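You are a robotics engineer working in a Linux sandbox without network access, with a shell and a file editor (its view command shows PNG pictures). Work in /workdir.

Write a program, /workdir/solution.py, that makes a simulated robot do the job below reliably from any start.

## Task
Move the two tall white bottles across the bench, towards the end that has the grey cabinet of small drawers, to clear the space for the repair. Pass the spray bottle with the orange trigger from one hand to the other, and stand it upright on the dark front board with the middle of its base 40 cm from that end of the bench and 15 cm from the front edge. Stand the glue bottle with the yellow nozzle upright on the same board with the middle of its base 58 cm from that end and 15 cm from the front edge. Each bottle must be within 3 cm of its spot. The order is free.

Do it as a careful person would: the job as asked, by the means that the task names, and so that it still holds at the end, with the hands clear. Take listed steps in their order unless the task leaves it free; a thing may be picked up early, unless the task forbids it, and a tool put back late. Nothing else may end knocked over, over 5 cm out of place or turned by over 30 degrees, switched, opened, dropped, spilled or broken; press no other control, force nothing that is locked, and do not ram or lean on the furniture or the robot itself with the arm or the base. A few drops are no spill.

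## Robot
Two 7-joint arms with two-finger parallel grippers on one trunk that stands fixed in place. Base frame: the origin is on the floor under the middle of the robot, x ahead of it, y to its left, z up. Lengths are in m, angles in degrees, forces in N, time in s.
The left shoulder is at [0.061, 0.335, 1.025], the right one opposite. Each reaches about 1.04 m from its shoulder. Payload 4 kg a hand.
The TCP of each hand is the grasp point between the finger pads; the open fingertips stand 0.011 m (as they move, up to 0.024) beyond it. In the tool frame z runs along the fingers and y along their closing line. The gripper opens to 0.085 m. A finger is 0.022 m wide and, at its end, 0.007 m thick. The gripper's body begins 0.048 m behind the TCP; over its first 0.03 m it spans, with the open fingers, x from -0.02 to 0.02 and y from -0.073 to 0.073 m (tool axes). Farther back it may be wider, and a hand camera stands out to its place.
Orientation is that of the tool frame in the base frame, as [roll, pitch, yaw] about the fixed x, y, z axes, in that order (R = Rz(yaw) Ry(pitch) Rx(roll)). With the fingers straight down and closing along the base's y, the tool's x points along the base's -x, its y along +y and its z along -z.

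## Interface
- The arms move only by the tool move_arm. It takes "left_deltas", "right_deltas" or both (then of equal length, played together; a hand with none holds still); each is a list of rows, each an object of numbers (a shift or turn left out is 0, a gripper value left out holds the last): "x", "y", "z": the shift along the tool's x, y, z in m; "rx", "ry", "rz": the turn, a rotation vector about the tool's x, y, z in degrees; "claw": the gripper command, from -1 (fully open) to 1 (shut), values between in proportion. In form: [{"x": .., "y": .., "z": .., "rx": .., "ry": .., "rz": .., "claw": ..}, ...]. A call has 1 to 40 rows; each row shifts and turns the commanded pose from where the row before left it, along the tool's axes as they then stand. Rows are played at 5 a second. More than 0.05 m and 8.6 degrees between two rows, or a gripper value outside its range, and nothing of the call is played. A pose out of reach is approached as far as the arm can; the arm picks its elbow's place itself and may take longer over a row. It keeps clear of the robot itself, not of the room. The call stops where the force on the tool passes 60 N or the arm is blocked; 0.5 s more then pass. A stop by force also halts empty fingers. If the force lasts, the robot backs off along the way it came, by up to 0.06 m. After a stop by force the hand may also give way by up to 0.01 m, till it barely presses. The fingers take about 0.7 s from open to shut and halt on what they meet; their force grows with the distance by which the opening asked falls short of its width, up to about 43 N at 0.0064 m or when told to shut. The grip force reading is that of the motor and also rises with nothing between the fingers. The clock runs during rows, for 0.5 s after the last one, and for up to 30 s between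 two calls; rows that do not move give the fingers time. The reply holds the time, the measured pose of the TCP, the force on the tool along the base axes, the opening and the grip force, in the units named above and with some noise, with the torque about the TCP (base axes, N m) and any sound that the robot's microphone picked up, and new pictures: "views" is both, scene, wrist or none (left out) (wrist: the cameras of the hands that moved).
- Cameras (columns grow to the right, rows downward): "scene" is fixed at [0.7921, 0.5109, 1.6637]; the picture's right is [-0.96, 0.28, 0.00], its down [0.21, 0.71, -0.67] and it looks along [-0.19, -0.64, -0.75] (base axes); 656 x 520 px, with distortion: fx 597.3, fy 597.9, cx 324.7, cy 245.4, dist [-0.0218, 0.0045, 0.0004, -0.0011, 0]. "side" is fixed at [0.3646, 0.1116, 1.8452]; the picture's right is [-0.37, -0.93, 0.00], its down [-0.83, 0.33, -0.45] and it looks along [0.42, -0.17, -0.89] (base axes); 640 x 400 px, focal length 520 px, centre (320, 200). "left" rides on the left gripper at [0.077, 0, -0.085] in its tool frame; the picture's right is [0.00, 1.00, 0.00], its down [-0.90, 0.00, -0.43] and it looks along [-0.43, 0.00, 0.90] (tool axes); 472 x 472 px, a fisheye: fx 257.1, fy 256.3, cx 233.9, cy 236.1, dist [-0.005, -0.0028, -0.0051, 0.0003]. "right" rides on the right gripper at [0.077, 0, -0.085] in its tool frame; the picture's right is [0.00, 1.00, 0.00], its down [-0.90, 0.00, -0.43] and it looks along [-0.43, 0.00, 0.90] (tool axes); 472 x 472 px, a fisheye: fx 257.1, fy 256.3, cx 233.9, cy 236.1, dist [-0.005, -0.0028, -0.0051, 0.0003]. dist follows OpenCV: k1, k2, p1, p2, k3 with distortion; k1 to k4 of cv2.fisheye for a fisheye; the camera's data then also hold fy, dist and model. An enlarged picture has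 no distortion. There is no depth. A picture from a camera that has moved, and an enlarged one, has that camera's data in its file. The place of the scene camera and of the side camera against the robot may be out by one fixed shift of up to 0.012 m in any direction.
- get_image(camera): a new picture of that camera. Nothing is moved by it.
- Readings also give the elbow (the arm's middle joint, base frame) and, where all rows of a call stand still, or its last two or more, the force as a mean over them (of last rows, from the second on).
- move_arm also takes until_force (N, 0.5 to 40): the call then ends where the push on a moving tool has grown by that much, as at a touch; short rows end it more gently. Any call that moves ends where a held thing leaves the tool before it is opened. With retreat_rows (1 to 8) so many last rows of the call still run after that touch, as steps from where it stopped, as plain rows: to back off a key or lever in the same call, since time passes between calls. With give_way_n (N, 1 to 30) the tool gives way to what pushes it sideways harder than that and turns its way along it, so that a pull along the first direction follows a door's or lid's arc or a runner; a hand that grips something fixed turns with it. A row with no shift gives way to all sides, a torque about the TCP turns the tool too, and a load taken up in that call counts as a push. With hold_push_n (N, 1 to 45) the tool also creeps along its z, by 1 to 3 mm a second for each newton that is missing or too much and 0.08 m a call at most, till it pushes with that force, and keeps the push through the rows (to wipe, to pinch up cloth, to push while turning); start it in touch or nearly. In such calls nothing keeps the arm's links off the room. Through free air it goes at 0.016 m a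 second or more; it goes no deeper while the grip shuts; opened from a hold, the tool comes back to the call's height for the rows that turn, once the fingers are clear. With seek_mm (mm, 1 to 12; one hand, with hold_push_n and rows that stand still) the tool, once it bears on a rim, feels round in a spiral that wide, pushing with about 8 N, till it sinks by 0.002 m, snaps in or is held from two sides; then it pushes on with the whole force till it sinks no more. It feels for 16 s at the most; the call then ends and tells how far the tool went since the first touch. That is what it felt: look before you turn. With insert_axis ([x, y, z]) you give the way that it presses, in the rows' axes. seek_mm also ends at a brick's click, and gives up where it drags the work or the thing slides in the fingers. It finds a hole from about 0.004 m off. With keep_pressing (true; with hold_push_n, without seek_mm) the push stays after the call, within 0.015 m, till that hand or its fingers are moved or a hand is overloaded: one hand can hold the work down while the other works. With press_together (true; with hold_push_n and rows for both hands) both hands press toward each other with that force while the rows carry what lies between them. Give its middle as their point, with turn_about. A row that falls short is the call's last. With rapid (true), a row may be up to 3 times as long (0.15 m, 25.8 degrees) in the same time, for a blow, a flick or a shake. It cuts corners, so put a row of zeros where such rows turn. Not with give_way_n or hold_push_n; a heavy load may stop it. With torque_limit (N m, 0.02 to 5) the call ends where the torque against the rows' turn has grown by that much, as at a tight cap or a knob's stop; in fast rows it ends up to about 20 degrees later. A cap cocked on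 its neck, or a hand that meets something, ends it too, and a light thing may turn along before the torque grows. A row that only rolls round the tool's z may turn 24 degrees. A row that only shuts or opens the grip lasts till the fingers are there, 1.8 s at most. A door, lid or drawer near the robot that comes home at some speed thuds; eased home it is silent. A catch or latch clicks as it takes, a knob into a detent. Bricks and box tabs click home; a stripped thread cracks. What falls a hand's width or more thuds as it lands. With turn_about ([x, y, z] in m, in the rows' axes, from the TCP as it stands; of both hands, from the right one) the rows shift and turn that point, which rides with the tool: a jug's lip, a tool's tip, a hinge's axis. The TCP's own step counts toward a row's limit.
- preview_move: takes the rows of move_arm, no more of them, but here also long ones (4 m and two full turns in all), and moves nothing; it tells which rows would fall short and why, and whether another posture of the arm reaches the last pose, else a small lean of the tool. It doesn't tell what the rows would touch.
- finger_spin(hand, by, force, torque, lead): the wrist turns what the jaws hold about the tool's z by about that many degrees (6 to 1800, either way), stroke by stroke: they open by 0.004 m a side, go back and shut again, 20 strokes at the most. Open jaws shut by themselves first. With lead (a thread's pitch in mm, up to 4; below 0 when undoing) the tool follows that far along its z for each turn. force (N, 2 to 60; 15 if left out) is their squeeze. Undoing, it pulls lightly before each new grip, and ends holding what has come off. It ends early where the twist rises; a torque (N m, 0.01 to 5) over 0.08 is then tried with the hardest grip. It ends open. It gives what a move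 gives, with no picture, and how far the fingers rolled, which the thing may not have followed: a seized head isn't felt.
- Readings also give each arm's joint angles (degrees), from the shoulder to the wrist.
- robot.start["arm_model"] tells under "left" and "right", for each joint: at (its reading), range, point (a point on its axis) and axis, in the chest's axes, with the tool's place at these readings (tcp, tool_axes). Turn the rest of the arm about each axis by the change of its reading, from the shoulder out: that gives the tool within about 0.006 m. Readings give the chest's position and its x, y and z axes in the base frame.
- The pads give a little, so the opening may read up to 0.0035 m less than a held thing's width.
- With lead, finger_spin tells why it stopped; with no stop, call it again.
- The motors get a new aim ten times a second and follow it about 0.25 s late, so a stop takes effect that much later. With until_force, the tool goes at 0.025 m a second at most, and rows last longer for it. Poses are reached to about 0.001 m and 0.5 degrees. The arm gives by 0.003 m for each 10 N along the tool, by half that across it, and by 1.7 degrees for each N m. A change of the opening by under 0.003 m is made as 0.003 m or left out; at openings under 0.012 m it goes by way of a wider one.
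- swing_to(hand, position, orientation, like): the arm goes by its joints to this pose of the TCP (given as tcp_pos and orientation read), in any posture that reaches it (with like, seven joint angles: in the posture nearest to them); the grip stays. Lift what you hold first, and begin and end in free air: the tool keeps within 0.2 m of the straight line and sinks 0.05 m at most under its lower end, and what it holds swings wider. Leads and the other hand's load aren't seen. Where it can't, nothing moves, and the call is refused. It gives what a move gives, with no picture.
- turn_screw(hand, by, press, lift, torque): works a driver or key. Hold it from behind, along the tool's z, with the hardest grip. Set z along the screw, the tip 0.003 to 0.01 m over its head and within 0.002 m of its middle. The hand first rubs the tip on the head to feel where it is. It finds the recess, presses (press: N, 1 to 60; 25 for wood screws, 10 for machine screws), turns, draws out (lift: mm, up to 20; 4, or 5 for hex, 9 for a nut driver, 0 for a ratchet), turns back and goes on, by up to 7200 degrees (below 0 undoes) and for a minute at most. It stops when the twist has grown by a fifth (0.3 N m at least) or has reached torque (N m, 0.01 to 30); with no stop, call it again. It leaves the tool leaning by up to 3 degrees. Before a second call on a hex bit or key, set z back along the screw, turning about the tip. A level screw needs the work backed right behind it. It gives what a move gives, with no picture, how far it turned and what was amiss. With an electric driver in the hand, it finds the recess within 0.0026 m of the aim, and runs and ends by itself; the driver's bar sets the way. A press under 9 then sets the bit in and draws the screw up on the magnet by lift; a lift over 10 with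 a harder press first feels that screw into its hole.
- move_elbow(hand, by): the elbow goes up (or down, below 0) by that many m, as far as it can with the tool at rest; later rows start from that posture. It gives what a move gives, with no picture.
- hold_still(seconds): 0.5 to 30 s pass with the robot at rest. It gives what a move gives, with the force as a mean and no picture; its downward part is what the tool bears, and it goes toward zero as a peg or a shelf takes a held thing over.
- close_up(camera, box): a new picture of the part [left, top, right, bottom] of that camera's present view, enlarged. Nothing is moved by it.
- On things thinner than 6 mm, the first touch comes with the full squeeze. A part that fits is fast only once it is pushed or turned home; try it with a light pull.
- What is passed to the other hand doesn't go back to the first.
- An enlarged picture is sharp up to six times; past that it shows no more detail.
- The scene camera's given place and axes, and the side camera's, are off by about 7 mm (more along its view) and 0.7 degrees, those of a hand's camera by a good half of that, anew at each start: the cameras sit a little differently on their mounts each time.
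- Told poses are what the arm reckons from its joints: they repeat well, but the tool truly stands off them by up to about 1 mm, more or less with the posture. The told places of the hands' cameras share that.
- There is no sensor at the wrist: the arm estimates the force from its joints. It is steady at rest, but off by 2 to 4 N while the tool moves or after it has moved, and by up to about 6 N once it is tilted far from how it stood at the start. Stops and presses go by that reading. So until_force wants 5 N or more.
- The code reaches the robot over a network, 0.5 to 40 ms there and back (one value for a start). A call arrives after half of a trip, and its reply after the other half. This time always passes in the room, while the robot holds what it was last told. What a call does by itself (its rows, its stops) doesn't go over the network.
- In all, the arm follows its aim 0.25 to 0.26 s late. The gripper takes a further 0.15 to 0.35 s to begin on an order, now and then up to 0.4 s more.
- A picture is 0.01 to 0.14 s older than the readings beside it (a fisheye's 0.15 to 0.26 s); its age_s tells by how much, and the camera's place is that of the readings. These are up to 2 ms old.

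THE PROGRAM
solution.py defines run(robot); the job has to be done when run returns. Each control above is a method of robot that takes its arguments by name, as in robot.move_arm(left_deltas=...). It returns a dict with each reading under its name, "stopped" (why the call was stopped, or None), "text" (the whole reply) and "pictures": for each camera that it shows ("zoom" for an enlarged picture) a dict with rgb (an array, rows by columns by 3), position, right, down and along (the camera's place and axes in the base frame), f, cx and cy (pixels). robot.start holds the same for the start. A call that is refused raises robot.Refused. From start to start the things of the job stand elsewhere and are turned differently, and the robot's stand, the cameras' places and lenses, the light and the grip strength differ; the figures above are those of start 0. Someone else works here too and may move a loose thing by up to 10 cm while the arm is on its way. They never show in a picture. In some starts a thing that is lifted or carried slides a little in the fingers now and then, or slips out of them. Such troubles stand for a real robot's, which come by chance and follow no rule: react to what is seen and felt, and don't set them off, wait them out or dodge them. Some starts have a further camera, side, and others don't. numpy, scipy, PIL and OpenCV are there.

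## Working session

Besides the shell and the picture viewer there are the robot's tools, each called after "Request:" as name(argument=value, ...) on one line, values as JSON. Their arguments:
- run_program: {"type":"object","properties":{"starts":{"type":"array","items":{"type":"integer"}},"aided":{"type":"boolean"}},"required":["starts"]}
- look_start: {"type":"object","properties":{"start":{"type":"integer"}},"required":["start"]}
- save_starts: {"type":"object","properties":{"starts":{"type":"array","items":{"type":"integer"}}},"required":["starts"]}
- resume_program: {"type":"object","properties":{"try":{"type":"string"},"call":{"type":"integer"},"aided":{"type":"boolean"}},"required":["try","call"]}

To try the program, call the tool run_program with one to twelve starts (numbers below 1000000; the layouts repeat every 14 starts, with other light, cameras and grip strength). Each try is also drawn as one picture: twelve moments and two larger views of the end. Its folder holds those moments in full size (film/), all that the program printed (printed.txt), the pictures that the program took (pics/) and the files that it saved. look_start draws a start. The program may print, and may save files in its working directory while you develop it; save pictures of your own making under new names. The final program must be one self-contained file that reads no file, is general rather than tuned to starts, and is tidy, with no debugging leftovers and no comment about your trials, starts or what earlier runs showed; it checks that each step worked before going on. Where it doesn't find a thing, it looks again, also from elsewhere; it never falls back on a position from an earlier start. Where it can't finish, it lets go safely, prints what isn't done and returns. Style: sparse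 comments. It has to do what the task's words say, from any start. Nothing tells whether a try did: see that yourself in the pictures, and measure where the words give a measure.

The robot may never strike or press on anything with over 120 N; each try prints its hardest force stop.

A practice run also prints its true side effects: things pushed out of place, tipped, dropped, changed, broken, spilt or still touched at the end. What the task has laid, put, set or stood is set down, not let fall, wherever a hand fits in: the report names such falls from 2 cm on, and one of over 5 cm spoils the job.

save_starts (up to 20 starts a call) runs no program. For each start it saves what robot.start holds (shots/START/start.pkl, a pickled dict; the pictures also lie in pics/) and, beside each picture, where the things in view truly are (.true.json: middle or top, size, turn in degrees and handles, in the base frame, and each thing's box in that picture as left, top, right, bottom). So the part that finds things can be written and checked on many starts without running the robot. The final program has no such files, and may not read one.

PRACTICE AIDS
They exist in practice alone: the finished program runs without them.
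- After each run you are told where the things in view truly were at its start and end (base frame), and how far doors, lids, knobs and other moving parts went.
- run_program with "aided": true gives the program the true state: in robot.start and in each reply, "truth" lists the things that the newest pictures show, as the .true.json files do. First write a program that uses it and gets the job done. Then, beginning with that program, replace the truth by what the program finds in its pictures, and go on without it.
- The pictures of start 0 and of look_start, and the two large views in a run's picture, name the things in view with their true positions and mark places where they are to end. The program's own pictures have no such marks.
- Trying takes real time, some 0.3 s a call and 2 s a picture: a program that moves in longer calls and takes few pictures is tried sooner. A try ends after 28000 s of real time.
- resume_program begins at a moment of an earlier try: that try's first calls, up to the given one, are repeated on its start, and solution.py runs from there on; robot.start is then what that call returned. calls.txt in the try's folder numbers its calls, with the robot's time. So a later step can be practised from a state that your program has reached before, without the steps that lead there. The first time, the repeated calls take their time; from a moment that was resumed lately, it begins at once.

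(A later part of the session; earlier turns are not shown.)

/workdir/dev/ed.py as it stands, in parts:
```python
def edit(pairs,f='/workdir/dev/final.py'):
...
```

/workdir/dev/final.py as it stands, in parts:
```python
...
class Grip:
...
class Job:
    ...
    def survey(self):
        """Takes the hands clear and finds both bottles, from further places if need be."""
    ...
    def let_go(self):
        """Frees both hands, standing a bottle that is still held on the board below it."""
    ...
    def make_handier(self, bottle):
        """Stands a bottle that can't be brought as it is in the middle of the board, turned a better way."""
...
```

```bash
cd /workdir; sed -n 330,660p dev/final.py
```

```text
def find_camera_offset(views, hand):
    """How far a camera sits off its told place (tool axes), judged by its own fingers; None if they don't show."""
    slopes = np.array([np.dstack(np.gradient(np.sqrt(view.rgb.mean(2)))) for view in views])
    field = (slopes / np.hypot(np.linalg.norm(slopes, axis=-1, keepdims=True), 0.03)).mean(0)
    best = np.zeros(3)
    for step, count, blur in ((0.002, 10, 2.0), (0.0007, 4, 1.0), (0.0002, 4, 0.7)):
        offsets = best + step * np.array(list(product(range(-count, count + 1), repeat=3)))
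        ends = views[-1].project(apply(hand, finger_outline() - offsets[:, None, None]))
        found = sample(cv2.GaussianBlur(field, (0, 0), blur), ends.mean(2))
        score = (found * unit(ends[:, :, 1] - ends[:, :, 0]) * [1, -1]).sum(-1).mean(1)
        best = offsets[score.argmax()]
    return best if score.max() > 0.2 else None


def darkening(view, points, direction):
    """How much darker the picture gets across these points, as from the floor onto the board (-1 to 1)."""
    before, after = (view.project(points + d * direction) for d in (-0.003, 0.003))
    ratio = (sample(view.pale, before) + 0.04) / (sample(view.pale, after) + 0.04)
    return np.tanh(np.log(ratio)) * view.frames(before) * view.frames(after)


def find_corner(view):
    """The bench's frame: origin at its front left corner, x towards the back. None if no corner shows."""
    best, best_score = None, 0.12
    for yaw in range(-10, 11):
        frame = standing(view.eye, yaw)
        grid = apply(frame, np.mgrid[-0.3:0.35:0.003, -0.45:0.4:0.003, 0:1][..., 0].transpose(1, 2, 0))
        front = cv2.blur(darkening(view, grid, frame[:3, 0]), (100, 1), anchor=(99, 0))
        end = cv2.blur(darkening(view, grid, -frame[:3, 1]), (1, 35), anchor=(0, 0))
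        score = np.maximum(front, 0) * end
        if score.max() > best_score:
            best, best_score = standing(grid.reshape(-1, 3)[score.argmax()], yaw), score.max()
    return best


def align_with_edge(bench, view):
    """Turns the bench's frame so that its front edge also fits a picture taken farther along it."""
    middle = apply(inverse(bench), view.eye)[1]
    edge = np.outer(middle + np.linspace(-0.15, 0.15, 100), [0, 1, 0])
    frames = [bench @ pose(rotation=turn(yaw * UP)) for yaw in np.arange(-2.5, 2.5, 0.05)]
    scores = [darkening(view, apply(frame, edge), frame[:3, 0]).mean() for frame in frames]
    return frames[np.argmax(scores)] if max(scores) > 0.4 else bench


# How freely a bottle's pose may change in a fit: shifts (m) and turns (rad) about the base axes.
ON_BOARD = np.array([0.02, 0.02, 1e-6, 1e-6, 1e-6, 0.5])
IN_HAND = np.array([0.01, 0.01, 0.01, 0.08, 0.08, 0.15])
ROUGH, FINE = (8, 6, 4, 3), (2, 2, 1.5, 1, 1, 0.7)
PLAUSIBLE, CONVINCING = 0.35, 0.62


@dataclass
class Sighting:
    pose: np.ndarray = None
    credit: float = 0.0
    distance: float = np.inf


def best_of(sightings):
    return max(sightings, key=lambda sighting: sighting.credit, default=Sighting())


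@dataclass
class Search:
    """Looks for one shape in pictures taken at one time."""

    views: list
    shape: BottleShape
    solids: list

    def fit(self, T, freedom, spreads):
        """Pulls the outline onto the pictures' edges, looking for them within ever smaller spreads (mm)."""
        for spread in spreads:
            middle = apply(T, self.shape.middle)
            H, g = np.diag(20 / freedom ** 2), np.zeros(6)
            for view in self.views:
                ends, outward, paints = view.outline(self.shape, T, self.solids)
                if len(ends):
                    gain, miss, weight, *_ = view.match(ends, outward, paints, spread / 1000)
                    J = np.hstack([gain, np.cross(ends.mean(1) - middle, gain)])
                    H += J.T @ (J * weight[:, None])
                    g += J.T @ (miss * weight)
            step = 1.3 * np.linalg.solve(H, g)
            T = pose(middle + step[:3], turn(np.degrees(step[3:]))) @ pose(-middle) @ T
        marks, weights = np.array([view.agreement(self.shape, T, self.solids) for view in self.views]).T
        distances = [np.linalg.norm(view.eye - apply(T, self.shape.middle)) for view in self.views]
        return Sighting(T, marks @ weights / max(weights.sum(), 9), np.where(weights, distances, np.inf).min())

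    def among(self, guesses, freedom):
        return self.fit(best_of(self.fit(T, freedom, ROUGH) for T in guesses).pose, freedom, FINE)

    def across(self, bench):
        """Tries the places on the bench where a tinted collar shows over a white body at the right heights."""
        grid = apply(bench, np.mgrid[0:0.42:0.005, -1.7:0:0.005, 0:1].reshape(3, -1).T)
        score = sum(sample(view.tinted, view.project(grid[:, None] + self.shape.tinted_at)).mean(1)
                    * sample(view.white, view.project(grid[:, None] + self.shape.white_at)).mean(1) ** 2
                    for view in self.views)
        found = []
        while score.max() > 0.15 and len(found) < 6 and best_of(found).credit < 0.7:
            place = grid[score.argmax()]
            score[np.linalg.norm(grid - place, axis=1) < 0.03] = 0
            found.append(self.among([standing(place, yaw) for yaw in range(0, self.shape.period, 30)], ON_BOARD))
        return best_of(found)


# ---------------------------------------------------------------- arms and bottles

class Arm:
    def __init__(self, robot, readings, side, posture, over_edge, watch, lookouts, headings, parking):
        self.robot, self.readings, self.side = robot, readings, side
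        self.posture, self.over_edge, self.watch, self.lookouts = posture, over_edge, watch, lookouts
        self.headings, self.parking = headings, parking
        self.shoulder = np.add(readings["chest position"], readings["arm_model"][side]["point"][1])
        self.first_picture = readings["pictures"][side]
        self.gains = FLOOR_GREY / np.percentile(np.maximum(self.first_picture["rgb"], 1), 80, axis=(0, 1))
        self.camera_offset = np.zeros(3)
        self.engaged = False

    @property
    def pose(self):
        rotation = Rotation.from_euler("xyz", self.readings[f"{self.side}_orientation"], degrees=True)
        return pose(self.readings[f"{self.side}_tcp_pos"], rotation.as_matrix())

    @property
    def gap(self):
        return self.readings[f"{self.side}_finger_gap"]

    def call(self, control, **arguments):
        try:
            reply = getattr(self.robot, control)(**arguments)
        except self.robot.Refused as refusal:
            raise Trouble(f"{control} was refused: {refusal}") from refusal
        self.readings.update(reply)
        return reply

    def rows(self, poses):
        steps = [[*apply(inverse(A), B[:3, 3]), *turn_between(A, B)] for A, B in zip([self.pose, *poses], poses)]
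        return {f"{self.side}_deltas": [dict(zip(("x", "y", "z", "rx", "ry", "rz"), map(float, s))) for s in steps]}

    def reaches(self, poses):
        if max(np.linalg.norm(apply(T, WRIST) - self.shoulder) for T in poses) > WRIST_REACH:
            return False
        return "every row is in reach" in self.call("preview_move", **self.rows(poses))["text"]

    def glide(self, target, speed, **limits):
        """Moves straight with a soft start and end, and lets the arm settle; gives why it stopped, if it did."""
        count = min(40, max(3, steps_between(self.pose, target, speed / 8, 4.5)))
        parts = (1 - np.cos(np.linspace(0, np.pi, count + 1)[1:])) / 2
        rows = self.rows([between(self.pose, target, part) for part in parts])
        stopped = self.call("move_arm", **rows, **limits)["stopped"]
        for _ in range(3):
            if not stopped and not limits and steps_between(self.pose, target, 0.004, 2) > 1:
                self.call("hold_still", seconds=0.6)
        return stopped

    def move(self, target, speed=FAST):
        for T in divided([self.pose, target], 0.9, 160):
            stopped = self.glide(T, speed)
            if stopped or steps_between(self.pose, T, 0.012, 5) > 1:
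                raise Trouble(f"the {self.side} hand did not arrive: {stopped or 'it fell short'}")

    def swing(self, target):
        angles = Rotation.from_matrix(target[:3, :3]).as_euler("xyz", degrees=True)
        self.call("swing_to", hand=self.side, position=target[:3, 3].tolist(), orientation=angles.tolist(),
                  like=self.posture)

    def claw(self, command):
        self.call("move_arm", **{f"{self.side}_deltas": [{"claw": command}]})

    def open(self):
        for _ in range(3):
            if self.gap > 0.08:
                return
            self.claw(OPEN)
        raise Trouble(f"the {self.side} hand did not open")

    def withdraw(self):
        self.engaged = False
        if self.pose[2, 2] > 0.03:  # fingers that point up have to dip under the spray head's tail
            self.glide(shifted(self.pose, -0.004 * UP), SLOW)
        self.move(backed(self.pose, WITHDRAWAL), 2 * SLOW)

    def picture(self):
        return self.call("get_image", camera=self.side)["pictures"][self.side]

    def view(self, picture, solids=()):
        return View(picture, self.gains, self.pose[:3, :3] @ self.camera_offset, solids)

    def distance(self, T, points):
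        """From these points to the open hand, the wrist and the forearm, with the hand at T."""
        wrist = apply(T, WRIST)
        forearm = min(np.linalg.norm(points - wrist - along * unit(self.shoulder - wrist), axis=1).min() - radius
                      for along, radius in ((0, 0.06), (0.08, 0.07), (0.16, 0.09)))
        return min(forearm, HandShape(0.085).distance(apply(inverse(T), points)))


@dataclass
class Grip:
    height: float
    pitch: float
    short: float  # of the bottle's axis
    gaps: tuple
    sides: tuple  # headings of the hand against the bottle's x
    slants: tuple  # what may be added to them, best first
    slack: float  # how far the heading may be out

    def hand(self, bottle_pose, yaw):
        return aimed(apply(bottle_pose, self.height * UP) - self.short * turn(yaw * UP)[:, 0], yaw, self.pitch)


# The heavy spray bottle always hangs from above its centre of mass. Its neck is taken aslant, clear of
# trigger and tail, with the fingers tilted up under the collar; that leaves the shoulder for the other hand.
SPRAY_NECK = Grip(0.194, -4, 0.002, (0.025, 0.036), (140,), (0, 10, -8, 20, 30), slack=6)
SPRAY_SHOULDER = Grip(0.15, 0, 0.002, (0.033, 0.05), (0, 180), (0, 10, -10, 20, -20), slack=12)
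GLUE_BODY = Grip(0.065, 20, 0.003, (0.035, 0.058), (0, 180), (0, 10, -10, 20, -20, 30, -30, 40, -40), slack=16)
# Where a bottle is round, it can be taken from any side.
SPRAY_THROAT = Grip(0.172, 0, 0.002, (0.025, 0.046), (0,), (0, 10, -10, 20, -20, 30, -30), slack=180)
GLUE_THROAT = replace(SPRAY_THROAT, height=0.134, pitch=10)


@dataclass(eq=False)
class Bottle:
    name: str
    shape: BottleShape
    last_grip: Grip
    round_grip: Grip
    handy_yaw: float
    spot: tuple
    needs_pass: bool
    pose: np.ndarray = None
    seen: bool = False
    seen_from: float = np.inf
    holder: Arm = None
    grip: Grip = None
    in_hand: np.ndarray = None

    @property
    def place(self):
        return self.pose[:3, 3]

    @property
    def yaw(self):
        return bearing(self.pose[:, 0])

    @property
    def lift(self):
        return self.place[2] - BENCH_Z

    def locate(self, search, bench, wanted):
        """Finds the standing bottle. Unless it is wanted, only a convincing sight changes what is known of it."""
        found = Sighting()
        if self.pose is not None:
            found = search.fit(standing(self.place, self.yaw), ON_BOARD, ROUGH + FINE)
        if found.credit < CONVINCING and (wanted or found.distance < 0.5):
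            found = best_of([found, search.across(bench)])
        if found.credit < (PLAUSIBLE if wanted else CONVINCING):
            self.seen = self.seen and not wanted
            return
        self.seen = True
        # A look from afar overrules a near one only where they differ by more than its own error.
        if found.distance < 1.3 * self.seen_from:
            self.pose, self.seen_from = found.pose, min(found.distance, self.seen_from)
        elif apart(found.pose, self.pose) > found.distance ** 2 / 9:
            self.pose, self.seen_from = found.pose, found.distance

    def follow(self, search):
        """Finds the held bottle, which may have slid down, along the fingers or round them."""
        hand = self.holder.pose
        self.pose = hand @ self.in_hand
        sunk = [shifted(self.pose, -part * self.lift * UP) for part in (0, 1)]
        found = search.among(sunk, IN_HAND)
        if found.credit < CONVINCING:
            slides = [slide for sign in (1, -1) for slide in (
                pose(0.02 * sign * UP), pose(rotation=turn([15 * sign, 0, 0])), pose(rotation=turn([0, 15 * sign, 0])))]
            slid = [hand @ slide @ inverse(hand) @ T for T in sunk for slide in slides]
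            found = best_of([found, search.among(slid, IN_HAND)])
        self.seen, self.seen_from = found.credit > PLAUSIBLE, np.inf
        if self.seen:
            self.pose, self.in_hand = found.pose, inverse(hand) @ found.pose

    def check_hold(self):
        low, high = self.grip.gaps
        crept = apply(self.in_hand, self.grip.height * UP)[2] - self.grip.short
        if not (self.seen and low < self.holder.gap < high):
            raise Trouble(f"the {self.name} is no longer properly in the {self.holder.side} hand")
        if self.lift < 0.008 or tilt(self.pose) > 12 or crept > 0.011:
            raise Trouble(f"the {self.name} has slid in the {self.holder.side} hand")


# ---------------------------------------------------------------- the job

class Job:
    def __init__(self, robot):
        readings = dict(robot.start)
        self.left = Arm(robot, readings, "left", posture=[-30, 20, 0, 60, 0, 80, 20],
                        over_edge=aimed((0.6, 0.55, 1.22), 0, 70), watch=aimed((0.56, 0.42, 1.17), -45, 22),
                        lookouts=[aimed((0.6, 0.1, 1.25), -35, 45), aimed((0.6, 0.35, 1.25), 0, 45)],
                        headings=(-85, 15), parking=(-55, -45, -30, -15))
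        self.right = Arm(robot, readings, "right", posture=[-60, 45, -55, 110, 0, 25, 50],
                         over_edge=aimed((0.6, -0.45, 1.24), 10, 65), watch=aimed((0.56, -0.46, 1.2), 38, 22),
                         lookouts=[aimed((0.6, -0.15, 1.25), 20, 45), aimed((0.6, -0.5, 1.25), 0, 45)],
                         headings=(-15, 85), parking=(35, 50, 20))
        self.arms = (self.left, self.right)
        self.spray = Bottle("spray bottle", SPRAY_SHAPE, SPRAY_SHOULDER, SPRAY_THROAT,
                            handy_yaw=-90, spot=SPRAY_SPOT, needs_pass=True)
        self.glue = Bottle("glue bottle", GLUE_SHAPE, GLUE_BODY, GLUE_THROAT,
                           handy_yaw=35, spot=GLUE_SPOT, needs_pass=False)
        self.bottles = (self.spray, self.glue)
        self.bench = None

    # ------------------------------------------------------------ looking

    def others(self, bottle):
        return [other for other in self.bottles if other is not bottle and other.pose is not None]

    def edge_views(self, arm):
        """Looks down past the bench's front edge from a few places, calibrating the camera against the floor."""
        try:
            arm.swing(arm.over_edge)
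        except Trouble:
            arm.move(arm.over_edge)
        pictures = [arm.first_picture]
        for shift in ((0, 0, 0), (-0.06, -0.1, 0.04), (0.03, 0.1, 0)):
            if any(shift):
                arm.glide(shifted(arm.over_edge, shift), FAST)
            pictures.append(arm.picture())
            offset = find_camera_offset([View(picture, arm.gains) for picture in pictures], arm.pose)
            if offset is not None:
                arm.camera_offset = offset
                yield arm.view(pictures[-1])
```

```bash
cd /workdir; sed -n 660,1000p dev/final.py; echo ------; cat dev/wrap.py; echo -----; cat dev/harness.py; cat dev/ed.py; cat dev/stat.py
```

```text
                yield arm.view(pictures[-1])
        raise Trouble(f"the {arm.side} camera did not make out its fingers and the bench's edge")

    def find_bench(self):
        for arm in self.arms:
            arm.open()
            arm.glide(shifted(arm.pose, (arm.over_edge - arm.pose)[2, 3] * UP), FAST)
        corner = next(corner for corner in map(find_corner, self.edge_views(self.left)) if corner is not None)
        self.bench = align_with_edge(corner, next(self.edge_views(self.right)))

    def observe(self, *wanted):
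        hands = [(HandShape(arm.gap), arm.pose) for arm in self.arms]
        views = [arm.view(arm.picture(), hands) for arm in self.arms]
        for bottle in sorted(self.bottles, key=lambda bottle: bottle.holder is None):
            search = Search(views, bottle.shape, [(b.shape, b.pose) for b in self.others(bottle) if b.seen])
            if bottle.holder:
                bottle.follow(search)
            else:
                bottle.locate(search, self.bench, bottle in wanted)

    def survey(self):
        """Takes the hands clear and finds both bottles, from further places if need be."""
        for places in zip(*([arm.watch, *arm.lookouts] for arm in self.arms)):
            for arm, place in zip(self.arms, places):
                self.travel(arm, place)
            self.observe(*self.bottles)
            if all(bottle.seen for bottle in self.bottles):
                return

    def is_done(self, bottle):
        return (bottle.seen and not bottle.holder and not bottle.needs_pass
                and np.linalg.norm(bottle.place - apply(self.bench, bottle.spot)) < SPOT_TOLERANCE)

    # ------------------------------------------------------------ planning

    def clearance(self, arm, poses, bottle=None, in_hand=None):
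        """The least room at these hand poses to all bottles but the given one, which is carried if in_hand is given."""
        room = np.inf
        for other, T in product(self.others(bottle), poses):
            points = apply(other.pose, other.shape.cloud)
            room = min(room, arm.distance(T, points))
            if in_hand is not None:
                room = min(room, bottle.shape.distance(apply(inverse(T @ in_hand), points)))
        return room

    def empty_way(self, arm, target):
        """Poses that take an empty hand to the target, over the bottles if they are in its way; or None."""
        start = arm.pose
        over_start, over_target = (shifted(T, max(0, BENCH_Z + 0.37 - T[2, 3]) * UP) for T in (start, target))
        ways = [[*stops, target] for stops in ([], [over_start], [over_target], [over_start, over_target])]
        enough = min(0.04, self.clearance(arm, [start, target]) - 0.003)
        rooms = [min(enough, self.clearance(arm, divided([start, *way]))) for way in ways]
        for room, way in sorted(zip(rooms, ways), key=lambda option: -option[0]):
            if room >= min(enough, 0.012) and arm.reaches(way):
                return way
        return None

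    def route(self, arm, bottle, in_hand, start, end):
        """Hand poses that carry a bottle low over the free part of the board, round the other one; or None."""
        first, last, *rest = (apply(inverse(self.bench), T[:3, 3])
                              for T in (start @ in_hand, end @ in_hand, *(b.pose for b in self.others(bottle))))
        stretches = [[first[1]]]
        for _, along, _ in rest:
            before, after = along + np.sign(last[1] - first[1]) * np.array([-0.13, 0.13])
            stretches += [[after], [first[1], after], [before, after]]
        best, best_score = None, -np.inf
        for depth, stretch in [(FREE_DEPTH, []), *product(np.arange(0.18, 0.025, -0.01), stretches)]:
            if first[0] > FREE_DEPTH and (not stretch or abs(stretch[0] - first[1]) > 0.05):
                continue
            corners = [shifted(start, self.bench[:3, :2] @ ((depth, along) - first[:2])) for along in stretch]
            way = [start, *corners, end]
            cost = 0.01 * sum(map(apart, way, way[1:])) + 1e-4 * len(way)
            room = min(0.03, depth - 0.01)
            if room - cost > best_score:
                room = min(room, self.clearance(arm, divided(way), bottle, in_hand))
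                if room > 0.012 and room - cost > best_score:
                    best, best_score = way, room - cost
        return best

    def grasps(self, bottle, grip, arms):
        """The arms and hand poses with which the standing bottle can be taken, best first."""
        for least, slant, side, arm in product((0.03, 0.015), grip.slants, grip.sides, arms):
            hand = grip.hand(bottle.pose, bottle.yaw + side + slant)
            way = [backed(hand, STAND_OFFS[0]), hand]
            if (arm.headings[0] <= bearing(hand[:, 2]) <= arm.headings[1]
                    and self.clearance(arm, [way[0], *divided(way)], bottle) > least
                    and arm.reaches([*way, shifted(hand, (0.015, 0, CARRY_LIFT))]) and self.empty_way(arm, way[0])):
                yield arm, hand

    def way_to(self, place, arm, bottle, in_hand, start, headings=()):
        for least, heading in product((0.03, 0.015), headings or arm.parking):
            turned = pose(rotation=turn((heading - bearing(start[:, 2])) * UP)) @ start
            end = shifted(turned, (place - (turned @ in_hand)[:3, 3]) * [1, 1, 0])
            away = backed(end, WITHDRAWAL)
            if self.clearance(arm, [away, *divided([away, end])], bottle) > least:
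                way = self.route(arm, bottle, in_hand, start, end)
                if way and arm.reaches([*way[1:], shifted(end, -CARRY_LIFT * UP), away]):
                    return way
        return None

    def way_to_meeting(self, arm, bottle, in_hand, start):
        """A way to a place over the board, between the arms, where the left hand can take the bottle over."""
        for across, depth, heading in product((0.1, 0.15, 0.2, 0.25, 0.3, 0.35), (0.13, 0.1, 0.07), (72, 64, 80)):
            along = apply(inverse(self.bench), (start[0, 3], across, 0))[1]
            end = aimed(apply(self.bench, (depth, along, start[2, 3] - BENCH_Z)), heading, SPRAY_NECK.pitch)
            away = backed(end, WITHDRAWAL)
            if (self.clearance(arm, divided([end, away]), bottle) > 0.025
                    and self.clearance(arm, [end], bottle, in_hand) > 0.05):
                way = self.route(arm, bottle, in_hand, start, end)
                if way and arm.reaches([*way[1:], away]) and self.taking_hand(end @ in_hand) is not None:
                    return way
        return None

    def taking_hand(self, spray_pose, least=0.025):
        for slant in SPRAY_SHOULDER.slants:
            hand = SPRAY_SHOULDER.hand(spray_pose, bearing(spray_pose[:, 0]) + slant)
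            way = [backed(hand, STAND_OFFS[0]), hand]
            if (bearing(hand[:, 2]) > self.left.headings[0]
                    and self.clearance(self.left, divided(way), self.spray) > least and self.left.reaches(way)):
                return hand
        return None

    # ------------------------------------------------------------ moving

    def travel(self, arm, target):
        if steps_between(arm.pose, target, 0.003, 1) > 1:
            way = self.empty_way(arm, target)
            if not way:
                raise Trouble(f"the {arm.side} hand has no clear way")
            for T in way:
                arm.move(T)

    def close_on(self, arm, bottle, grip, hand):
        """Comes up to the bottle in stages, looking again after each, and shuts the fingers on it."""
        first_seen = bottle.pose
        self.travel(arm, backed(hand, STAND_OFFS[0]))
        for stand_off in STAND_OFFS:
            if stand_off < STAND_OFFS[0]:
                arm.engaged = True
                arm.move(backed(hand, stand_off), 2 * SLOW)
            self.observe(bottle)
            aim, hand = hand, grip.hand(bottle.pose, bearing(hand[:, 2]))
            turned = abs(turn_between(first_seen, bottle.pose)[2])
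            if (not bottle.seen or apart(aim, hand) > 0.012 + stand_off / 10
                    or grip.slack < turned < bottle.shape.period - grip.slack):
                raise Trouble(f"the {bottle.name} is not where the {arm.side} hand was going")
            if self.clearance(arm, divided([arm.pose, hand]), bottle) < 0.008:
                raise Trouble(f"the way to the {bottle.name} is no longer clear")
            if bottle.holder:
                bottle.check_hold()
            if apart(aim, hand) > 0.003 + stand_off / 20:
                arm.move(backed(hand, stand_off), SLOW)
        arm.claw(SHUT)
        if not grip.gaps[0] < arm.gap < grip.gaps[1]:
            raise Trouble(f"the {arm.side} hand did not get hold of the {bottle.name}")
        bottle.holder, bottle.grip, bottle.in_hand = arm, grip, inverse(arm.pose) @ bottle.pose

    def fetch(self, bottle, grip, arms, plan):
        """Picks the bottle up and carries it as planned. Gives False, with nothing moved, if there is no way."""
        for arm, hand in self.grasps(bottle, grip, arms):
            if plan(arm, bottle, inverse(hand) @ bottle.pose, shifted(hand, CARRY_LIFT * UP)):
                self.close_on(arm, bottle, grip, hand)
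                arm.move(shifted(arm.pose, CARRY_LIFT * UP), SLOW)
                self.observe()
                bottle.check_hold()
                self.carry(bottle, plan)
                return True
        return False

    def carry(self, bottle, plan):
        """Goes in short legs and checks the hold and the way ahead after each."""
        arm = bottle.holder
        way = plan(arm, bottle, bottle.in_hand, arm.pose)
        if not way:
            raise Trouble(f"there is no clear way to carry the {bottle.name}")
        for T in divided(way, 0.06, 20):
            if self.clearance(arm, divided([arm.pose, T]), bottle, bottle.in_hand) < 0.006:
                raise Trouble(f"the way of the {bottle.name} is no longer clear")
            arm.move(T, SLOW)
            self.observe()
            bottle.check_hold()

    def pass_over(self):
        hand = self.taking_hand(self.spray.pose, least=0.012)
        if hand is None:
            raise Trouble("the left hand cannot get at the spray bottle")
        self.close_on(self.left, self.spray, SPRAY_SHOULDER, hand)
        self.right.open()
        self.observe()
        self.spray.needs_pass = not (self.spray.seen and self.spray.lift > 0.005)
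        self.right.withdraw()
        self.observe()
        self.spray.check_hold()
        self.spray.needs_pass = False

    def set_down(self, bottle, place):
        """Rights the bottle, lowers it till the board bears it, lets go and backs off."""
        arm, lean = bottle.holder, max(tilt(bottle.pose), 3)
        upright = standing(place, bottle.yaw)
        righted, eased = (between(bottle.pose, upright, angle / lean)[:3, :3] for angle in (lean - 3, min(lean - 3, 8)))
        down = pose(upright[:3, 3], righted) @ inverse(bottle.in_hand)
        down[:3, :3] = eased @ bottle.in_hand[:3, :3].T  # beyond that, the bottle turns between the pads
        arm.glide(shifted(down, np.clip(bottle.lift, 0.003, 0.01) * UP), SLOW / 2, until_force=12)
        drop = (arm.pose - down)[2, 3]
        for _ in range(3):
            touched = arm.glide(shifted(arm.pose, -np.clip(drop + 0.004, 0, 0.02) * UP), CREEP, until_force=9)
            self.observe()
            drop = bottle.lift
            if drop < (0.008 if touched else 0.003):
                break
        arm.open()
        bottle.holder = None
        arm.withdraw()
        self.observe(bottle)

    def let_go(self):
        """Frees both hands, standing a bottle that is still held on the board below it."""
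        for bottle in self.bottles:
            if bottle.holder and bottle.holder.gap < 0.004:
                bottle.holder = None
        for arm in self.arms:
            if all(bottle.holder is not arm for bottle in self.bottles):
                if arm.gap >= 0.004:
                    arm.open()
                if arm.engaged:
                    arm.withdraw()
                arm.open()
        for bottle in self.bottles:
            if bottle.holder:
                self.observe()
                self.set_down(bottle, bottle.place)

    def bring(self, bottle):
        spot = apply(self.bench, bottle.spot)
        to_spot = partial(self.way_to, spot)
        if bottle.needs_pass:
            if not self.fetch(bottle, SPRAY_NECK, [self.right], self.way_to_meeting):
                return False
            self.pass_over()
            self.carry(bottle, to_spot)
        else:
            arms = [self.left] if bottle is self.spray else [self.right, self.left]
            if not self.fetch(bottle, bottle.last_grip, arms, to_spot):
                return False
        self.set_down(bottle, spot)
        return True

    def make_handier(self, bottle):
        """Stands a bottle that can't be brought as it is in the middle of the board, turned a better way."""
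        half = bottle.shape.period / 2
        change = np.clip((bottle.handy_yaw - bottle.yaw + half) % (2 * half) - half, -60, 60)
        depth, along, _ = apply(inverse(self.bench), bottle.place)
        if abs(change) < 15 and abs(depth - 0.14) < 0.03:
            return False
        place = apply(self.bench, (0.14, along, 0))
        arm = self.left if bottle is self.spray and not bottle.needs_pass else self.right
        first = bearing(bottle.place - arm.shoulder) / 2 + np.mean(arm.headings) / 2 - change / 2
        plan = partial(self.way_to, place, headings=(first + change, first + change / 2))
        if not self.fetch(bottle, replace(bottle.round_grip, sides=(first - bottle.yaw,)), [arm], plan):
            return False
        self.set_down(bottle, place)
        return True

    def advance(self):
        to_do = [bottle for bottle in self.bottles if bottle.seen and not self.is_done(bottle)]
        return any(step(bottle) for step, bottle in product((self.bring, self.make_handier), to_do))

    def work(self):
        self.find_bench()
        for rounds_left in reversed(range(ROUNDS)):
            try:
                self.let_go()
                self.survey()
                if not (rounds_left and self.advance()):
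                    return
            except Trouble as trouble:
                print(f"Setback: {trouble}.")


def run(robot):
    job = Job(robot)
    try:
        job.work()
    except Trouble as trouble:
        print(f"Stopping: {trouble}.")
    for bottle in job.bottles:
        if job.is_done(bottle):
            print(f"Done: the {bottle.name} stands on its spot.")
        else:
            unpassed = " and has not been passed from hand to hand" if bottle.needs_pass else ""
            print(f"Not done: the {bottle.name} is not seen standing on its spot{unpassed}.")
------


# ================= dev wrapper
import contextlib, traceback, pickle, time
np.set_printoptions(precision=3, suppress=True, linewidth=200)
_S = []; _TR = {}
_call = Arm.call
def _c(self, control, **a):
    rep = _call(self, control, **a)
    for t in rep.get('truth') or []: _TR[t['name']] = t
    r = self.readings; h = self.side
    if control in ('move_arm', 'swing_to', 'hold_still'):
        T = self.pose
        print(f"{r['t']:.1f} {h[0].upper()} {control[:5]}", T[:3, 3], round(bearing(T[:, 2])), round(-np.degrees(np.arcsin(T[2, 2]))), 'F', r[h + '_contact_force'], 'gap', self.gap, r[h+'_gripper_force'], np.round(r[h + '_joint angles']).astype(int), (rep.get('stopped') or '')[:90])
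    if control == 'preview_move' and 'every row' not in rep['text']: print('   preview', h, rep['text'][:150].replace('\n', ' '))
    if control == 'get_image':
        p = dict(rep['pictures'][h]); p['rgb'] = cv2.imencode('.jpg', p['rgb'], [1, 96])[1]
        _S.append(dict(p, cam=h, off=self.camera_offset, hand=self.pose, gap=self.gap, truth=rep.get('truth'), t=r['t']))
    return rep
Arm.call = _c
_last = {}
_fit = Search.fit
def _f(self, T, fr, sp):
    s = _fit(self, T, fr, sp)
    if sp[-1] < 1: _last.setdefault(id(self.shape), []).append(round(float(s.credit), 2))
    return s
Search.fit = _f
_obs = Job.observe
def _o(self, *a, **k):
    _last.clear(); [_TR.pop(b.name, 0) for b in self.bottles]; t0 = time.process_time(); _obs(self, *a, **k)
    _S[-1]['est'] = [b.pose for b in self.bottles]; _S[-1]['bench'] = self.bench
    for b in self.bottles:
        t = _TR.get(b.name); s = f"      OBS{len(_S)} {b.name[:4]} {'seen' if b.seen else 'UNSEEN'} {b.holder.side if b.holder else '-'} {_last.get(id(b.shape))}"
        if b.pose is not None:
            s += f" {b.place} yaw {b.yaw:.0f} tilt {tilt(b.pose):.1f}"
            if b.holder: s += f" rel {apply(b.in_hand, b.grip.height*UP)}"
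            if t: s += f" ERR {((apply(b.pose, b.shape.middle) - t['centre']) * 1000).round(0)} {(b.yaw - t['yaw'] + 90) % 180 - 90:.0f} ttilt {t['tilt']} foot {t['foot_top_z'][0]}"
        print(s, f"{time.process_time()-t0:.1f}s")
Job.observe = _o
def _trace(name):
    f = getattr(Job, name)
    def g(self, *a, **k):
        print('>>', name, *[getattr(x, 'name', None) or getattr(x, 'side', None) or (x if np.isscalar(x) else '') for x in a])
        out = f(self, *a, **k)
        if name == 'find_bench':
            t = _TR.get('bench front board')
            print('BENCH', self.bench[:3, 3], round(bearing(self.bench[:, 0]), 2), t and np.add(t['top'], [-.14, 1.02, 0]), [x.camera_offset * 1000 for x in self.arms])
        return out
    setattr(Job, name, g)
for _n in ('find_bench', 'survey', 'make_handier', 'fetch', 'close_on', 'carry', 'pass_over', 'set_down', 'let_go'): _trace(_n)
_run = run
def run(robot):
    with open('log.txt', 'w') as f, contextlib.redirect_stdout(f):
        try: _run(robot)
        except Exception: print('CRASH'); traceback.print_exc(file=f)
    pickle.dump(_S, open('shots.pkl', 'wb'))
    print(' | '.join(l.strip() for l in open('log.txt') if l.startswith(('Setback', 'Stopping', 'Not done', 'CRASH'))))
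-----
_KEYS = {(0.4404, 0.1339, 1.0958, 257.1): 202, (0.3637, 0.0954, 1.1979, 257.1): 203, (0.43, 0.163, 1.1323, 257.1): 204, (0.3379, 0.1654, 1.18, 257.1): 205, (0.3565, 0.1204, 1.1869, 257.1): 206, (0.4182, 0.1913, 1.1236, 257.1): 207, (0.3408, 0.159, 1.1877, 257.1): 208, (0.4171, 0.1933, 1.1288, 257.1): 209, (0.4405, 0.1313, 1.1375, 257.1): 210, (0.3417, 0.1576, 1.1795, 257.1): 211, (0.3546, 0.1251, 1.1659, 257.1): 212, (0.4349, 0.1508, 1.1425, 257.1): 213, (0.4398, 0.1368, 1.0958, 257.1): 214, (0.4275, 0.1696, 1.0957, 257.1): 215, (0.3478, 0.1427, 1.1921, 257.1): 216, (0.4417, 0.1273, 1.0958, 257.1): 217, (0.4444, 0.1181, 1.1185, 257.1): 218, (0.3469, 0.1453, 1.1796, 257.1): 219, (0.3679, 0.078, 1.1997, 257.1): 220, (0.3306, 0.1795, 1.1952, 257.1): 221, (0.3539, 0.1271, 1.1997, 257.1): 222, (0.4316, 0.1589, 1.129, 257.1): 223, (0.4422, 0.1262, 1.0956, 257.1): 224, (0.4302, 0.1623, 1.1481, 257.1): 225, (0.4346, 0.1519, 1.0961, 257.1): 226, (0.3331, 0.1754, 1.2179, 257.1): 227, (0.4367, 0.141, 1.1164, 257.1): 228, (0.4138, 0.2002, 1.1506, 257.1): 229}
_fb = Job.find_bench
def _h(self):
    s0 = self.left.robot.start
    k = _KEYS[tuple(s0['left_tcp_pos']) + (round(s0['pictures']['left']['f'], 1),)]
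    _fb(self); self.survey()
    sp, gl = self.bottles
    def fake(b, by, count):
        b.pose = shifted(b.pose, by); n = [count]; loc = b.locate
        def l(*a):
            n[0] -= 1
            if n[0] < 0: loc(*a)
        b.locate = l
    k = (k - 202) % 6
    if k in (0, 5):
        sp.handy_yaw = 30 if k == 0 else 150
        for _ in range(2): print('H', self.make_handier(sp)); self.survey()
        sp.handy_yaw = -90
    if k == 1:
        gl.handy_yaw = gl.yaw + 60; print('H', self.make_handier(gl)); self.survey(); gl.handy_yaw = 35
    if k == 2:
        place = apply(self.bench, (0.085, apply(inverse(self.bench), gl.place)[1] - 0.03, 0))
        print('H', self.fetch(gl, GLUE_BODY, self.arms, partial(self.way_to, place))); self.set_down(gl, place); self.survey()
    if k == 3:
        fake(sp, (0, -0.08, 0), 2)
        br = self.bring; done = []
        def bring(b):
            if b is gl and not done: done.append(1); fake(gl, (-0.06, 0.0, 0), 2)
            return br(b)
        self.bring = bring
    if k == 4: fake(gl, (0.09, 0.02, 0), 5)
    if k not in (3, 4):
        for b in self.bottles: b.pose, b.seen, b.seen_from = None, False, np.inf
    print('HARNESS DONE')
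Job.find_bench = _h
def edit(pairs,f='/workdir/dev/final.py'):
    s=open(f).read()
    for a,b in pairs:
        if isinstance(a,tuple):
            assert s.count(a[0])==1,a[0]; i=s.index(a[0]); j=s.index(a[1],i+1) if a[1] else len(s); s=s[:i]+b+s[j:]
        else:
            assert s.count(a)==1,(s.count(a),a); s=s.replace(a,b)
    open(f,'w').write(s)
import sys,re,glob,numpy as np
np.set_printoptions(precision=2,suppress=True,linewidth=200)
G={}
for d in sorted(sum([glob.glob(f'/workdir/runs/{a}*') for a in sys.argv[1:]],[])):
    for l in open(d+'/log.txt'):
        m=re.match(r'\s*OBS(\d+) (\w+) (\w+) (\S+) (\[.*?\]|None).*ERR \[(.*?)\] (\S+) ttilt (\S+)',l)
        if not m or m[3]!='seen': continue
        e=np.array(m[6].split(),float); c=max(eval(m[5])); tl=float(re.search(r' tilt (\S+)',l)[1])
        G.setdefault((m[2],m[4]),[]).append([*e,float(m[7]),tl-float(m[8]),c])
        if np.linalg.norm(e)>12 or abs(float(m[7]))>15 or abs(tl-float(m[8]))>4: print(d.split('/')[-1],re.sub(' +',' ',l.strip()))
for k,v in G.items(): v=np.array(v); print(k,len(v),v.mean(0),v.std(0),'min credit',v[:,-1].min())
```

```bash
cd /workdir/dev && python3 - <<'E'
from ed import edit
edit([("SPRAY_THROAT = Grip(0.172, 0, 0.002, (0.025, 0.046),","SPRAY_THROAT = Grip(0.178, 0, 0.002, (0.024, 0.052),")])
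edit([("        for _ in range(2): print('H', self.make_handier(sp)); self.survey()\n",
"""        n = 0
        for _ in range(6):
            try:
                self.let_go(); self.survey()
                if n == 2: break
                print('H', self.make_handier(sp)); n += 1
            except Trouble as t: print('Setback in harness', t)
""")], '/workdir/dev/harness.py')
E
cd /workdir; cat dev/final.py dev/wrap.py dev/harness.py > solution.py; python3 -m py_compile solution.py; ls runs | tail -8
```

```text
018_start38
018_start39
019_start202
019_start203
019_start204
019_start205
019_start206
019_start207
```

Request:
run_program(starts=[202,207,208,213], aided=true)

```text
start 202: the program ran to its end; ended at 246 s after 273 calls; force stops 0; side effects: none; picture: runs/020_start202/film.png
truly, at the start (base frame, m): spray bottle middle [0.712, -0.397, 0.985], turned -90.0 degrees; bench front board top [0.68, -0.34, 0.85], turned -90.0 degrees; glue bottle middle [0.708, -0.124, 0.937], turned 50.0 degrees
truly, at the end (base frame, m): spray bottle middle [0.691, 0.28, 0.985], turned -53.0 degrees; bench front board top [0.68, -0.34, 0.85], turned -90.0 degrees; glue bottle middle [0.69, 0.1, 0.937], turned 34.0 degrees; spray bottle trigger middle [0.67, 0.31, 1.075], turned to -0.0 degrees (shut 0.0, open 20.0); pliers middle [0.882, 0.352, 0.858], turned 10.0 degrees
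truly, parts that move: spray bottle trigger turns from 0 (shut) to 20 (open) degrees: -0 at the start, -0 to -0 on the way, -0 at the end; left stick yoke turns from -28 (shut) to 28 (open) degrees: 0.4 at the start, 0.4 to 0.4 on the way, 0.4 at the end; left control stick turns from 0 (shut) to 28 (open) degrees: 0 at the start, 0 to 0 on the way, 0 at the end; right stick yoke turns from -28 (shut) to 28 (open) degrees: 0.4 at the start, 0.4 to 0.4 on the way, 0.4 at the end; right control stick turns from 0 (shut) to 28 (open) degrees: 0 at the start, 0 to 0 on the way, 0 at the end; aerial tip slides from 0 (shut) to 145 (open) mm: -0 at the start, -0 to -0 on the way, -0 at the end; red toggle switch turns from -14 (shut) to 14 (open) degrees: 14 at the start, 14 to 14 on the way, 14 at the end; yellow toggle switch turns from -14 (shut) to 14 (open) degrees: 14 at the start, 14 to 14 on the way, 14 at the end

start 207: the program ran to its end; ended at 138 s after 203 calls; force stops 0; side effects: none; picture: runs/020_start207/film.png
truly, at the start (base frame, m): spray bottle middle [0.718, -0.247, 0.985], turned -90.0 degrees; bench front board top [0.68, -0.34, 0.85], turned -90.0 degrees; glue bottle middle [0.695, -0.11, 0.937], turned 5.0 degrees
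truly, at the end (base frame, m): spray bottle middle [0.683, -0.251, 0.985], turned -153.0 degrees; bench front board top [0.68, -0.34, 0.85], turned -90.0 degrees; glue bottle middle [0.69, 0.098, 0.937], turned -55.0 degrees; spray bottle trigger middle [0.715, -0.234, 1.075], turned to -0.0 degrees (shut 0.0, open 20.0); pliers middle [0.882, 0.353, 0.858], turned 10.0 degrees
truly, parts that move: spray bottle trigger turns from 0 (shut) to 20 (open) degrees: -0 at the start, -0 to -0 on the way, -0 at the end; left stick yoke turns from -28 (shut) to 28 (open) degrees: 0.4 at the start, 0.4 to 0.4 on the way, 0.4 at the end; left control stick turns from 0 (shut) to 28 (open) degrees: 0 at the start, 0 to 0 on the way, 0 at the end; right stick yoke turns from -28 (shut) to 28 (open) degrees: 0.4 at the start, 0.4 to 0.4 on the way, 0.4 at the end; right control stick turns from 0 (shut) to 28 (open) degrees: 0 at the start, 0 to 0 on the way, 0 at the end; red toggle switch turns from -14 (shut) to 14 (open) degrees: 14 at the start, 14 to 14 on the way, 14 at the end; yellow toggle switch turns from -14 (shut) to 14 (open) degrees: 14 at the start, 14 to 14 on the way, 14 at the end; aerial tip slides from 0 (shut) to 145 (open) mm: -0 at the start, -0 to -0 on the way, -0 at the end
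Not done: the spray bottle is not seen standing on its spot and has not been passed from hand to hand.

start 208: the program ran to its end; ended at 205 s after 191 calls; force stops 0; side effects: sprayer is still touched; picture: runs/020_start208/film.png
truly, at the start (base frame, m): spray bottle middle [0.731, -0.253, 0.985], turned -90.0 degrees; bench front board top [0.73, -0.29, 0.85], turned -90.0 degrees; glue bottle middle [0.735, -0.116, 0.937], turned -105.0 degrees
truly, at the end (base frame, m): spray bottle middle [0.591, -0.461, 1.164], turned -107.0 degrees; bench front board top [0.73, -0.29, 0.85], turned -90.0 degrees; glue bottle middle [0.742, 0.151, 0.937], turned -82.0 degrees; spray bottle trigger middle [0.604, -0.441, 1.259], turned to -0.0 degrees (shut 0.0, open 20.0)
truly, parts that move: spray bottle trigger turns from 0 (shut) to 20 (open) degrees: -0 at the start, -0 to -0 on the way, -0 at the end; right stick yoke turns from -28 (shut) to 28 (open) degrees: 0.4 at the start, 0.4 to 0.4 on the way, 0.4 at the end; right control stick turns from 0 (shut) to 28 (open) degrees: 0 at the start, 0 to 0 on the way, 0 at the end; red toggle switch turns from -14 (shut) to 14 (open) degrees: 14 at the start, 14 to 14 on the way, 14 at the end; left stick yoke turns from -28 (shut) to 28 (open) degrees: 0.4 at the start, 0.4 to 0.4 on the way, 0.4 at the end; left control stick turns from 0 (shut) to 28 (open) degrees: 0 at the start, 0 to 0 on the way, 0 at the end; yellow toggle switch turns from -14 (shut) to 14 (open) degrees: 14 at the start, 14 to 14 on the way, 14 at the end; aerial tip slides from 0 (shut) to 145 (open) mm: -0 at the start, -0 to -0 on the way, -0 at the end
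Setback: the right hand did not arrive: stopped in row 1 (right hand): the held thing left the tool; the commanded pose is now the measured one. | Not done: the spray bottle is not seen standing on its spot and has not been passed from hand to hand.

start 213: the program ran to its end; ended at 413 s after 487 calls; force stops 0; side effects: none; picture: runs/020_start213/film.png
truly, at the start (base frame, m): spray bottle middle [0.726, -0.195, 0.985], turned -90.0 degrees; bench front board top [0.73, -0.34, 0.85], turned -90.0 degrees; glue bottle middle [0.76, -0.086, 0.937], turned 148.0 degrees; spray bottle trigger middle [0.726, -0.159, 1.075], turned to -0.0 degrees (shut 0.0, open 20.0)
truly, at the end (base frame, m): spray bottle middle [0.742, 0.279, 0.985], turned -55.0 degrees; bench front board top [0.73, -0.34, 0.85], turned -90.0 degrees; glue bottle middle [0.741, 0.099, 0.937], turned 131.0 degrees; spray bottle trigger middle [0.721, 0.31, 1.075], turned to -0.0 degrees (shut 0.0, open 20.0)
truly, parts that move: spray bottle trigger turns from 0 (shut) to 20 (open) degrees: -0 at the start, -0 to -0 on the way, -0 at the end; left stick yoke turns from -28 (shut) to 28 (open) degrees: 0.4 at the start, 0.4 to 0.4 on the way, 0.4 at the end; left control stick turns from 0 (shut) to 28 (open) degrees: 0 at the start, 0 to 0 on the way, 0 at the end; right stick yoke turns from -28 (shut) to 28 (open) degrees: 0.4 at the start, 0.4 to 0.4 on the way, 0.4 at the end; right control stick turns from 0 (shut) to 28 (open) degrees: 0 at the start, 0 to 0 on the way, 0 at the end; yellow toggle switch turns from -14 (shut) to 14 (open) degrees: 14 at the start, 14 to 14 on the way, 14 at the end; aerial tip slides from 0 (shut) to 145 (open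) mm: -0 at the start, -0 to -0 on the way, -0 at the end
Setback: the right hand did not arrive: stopped in row 4 (right hand): the held thing left the tool; the commanded pose is now the measured one. | Setback: the spray bottle has slid in the right hand. | Setback: there is no clear way to carry the spray bottle. | Setback: there is no clear way to carry the spray bottle.
```

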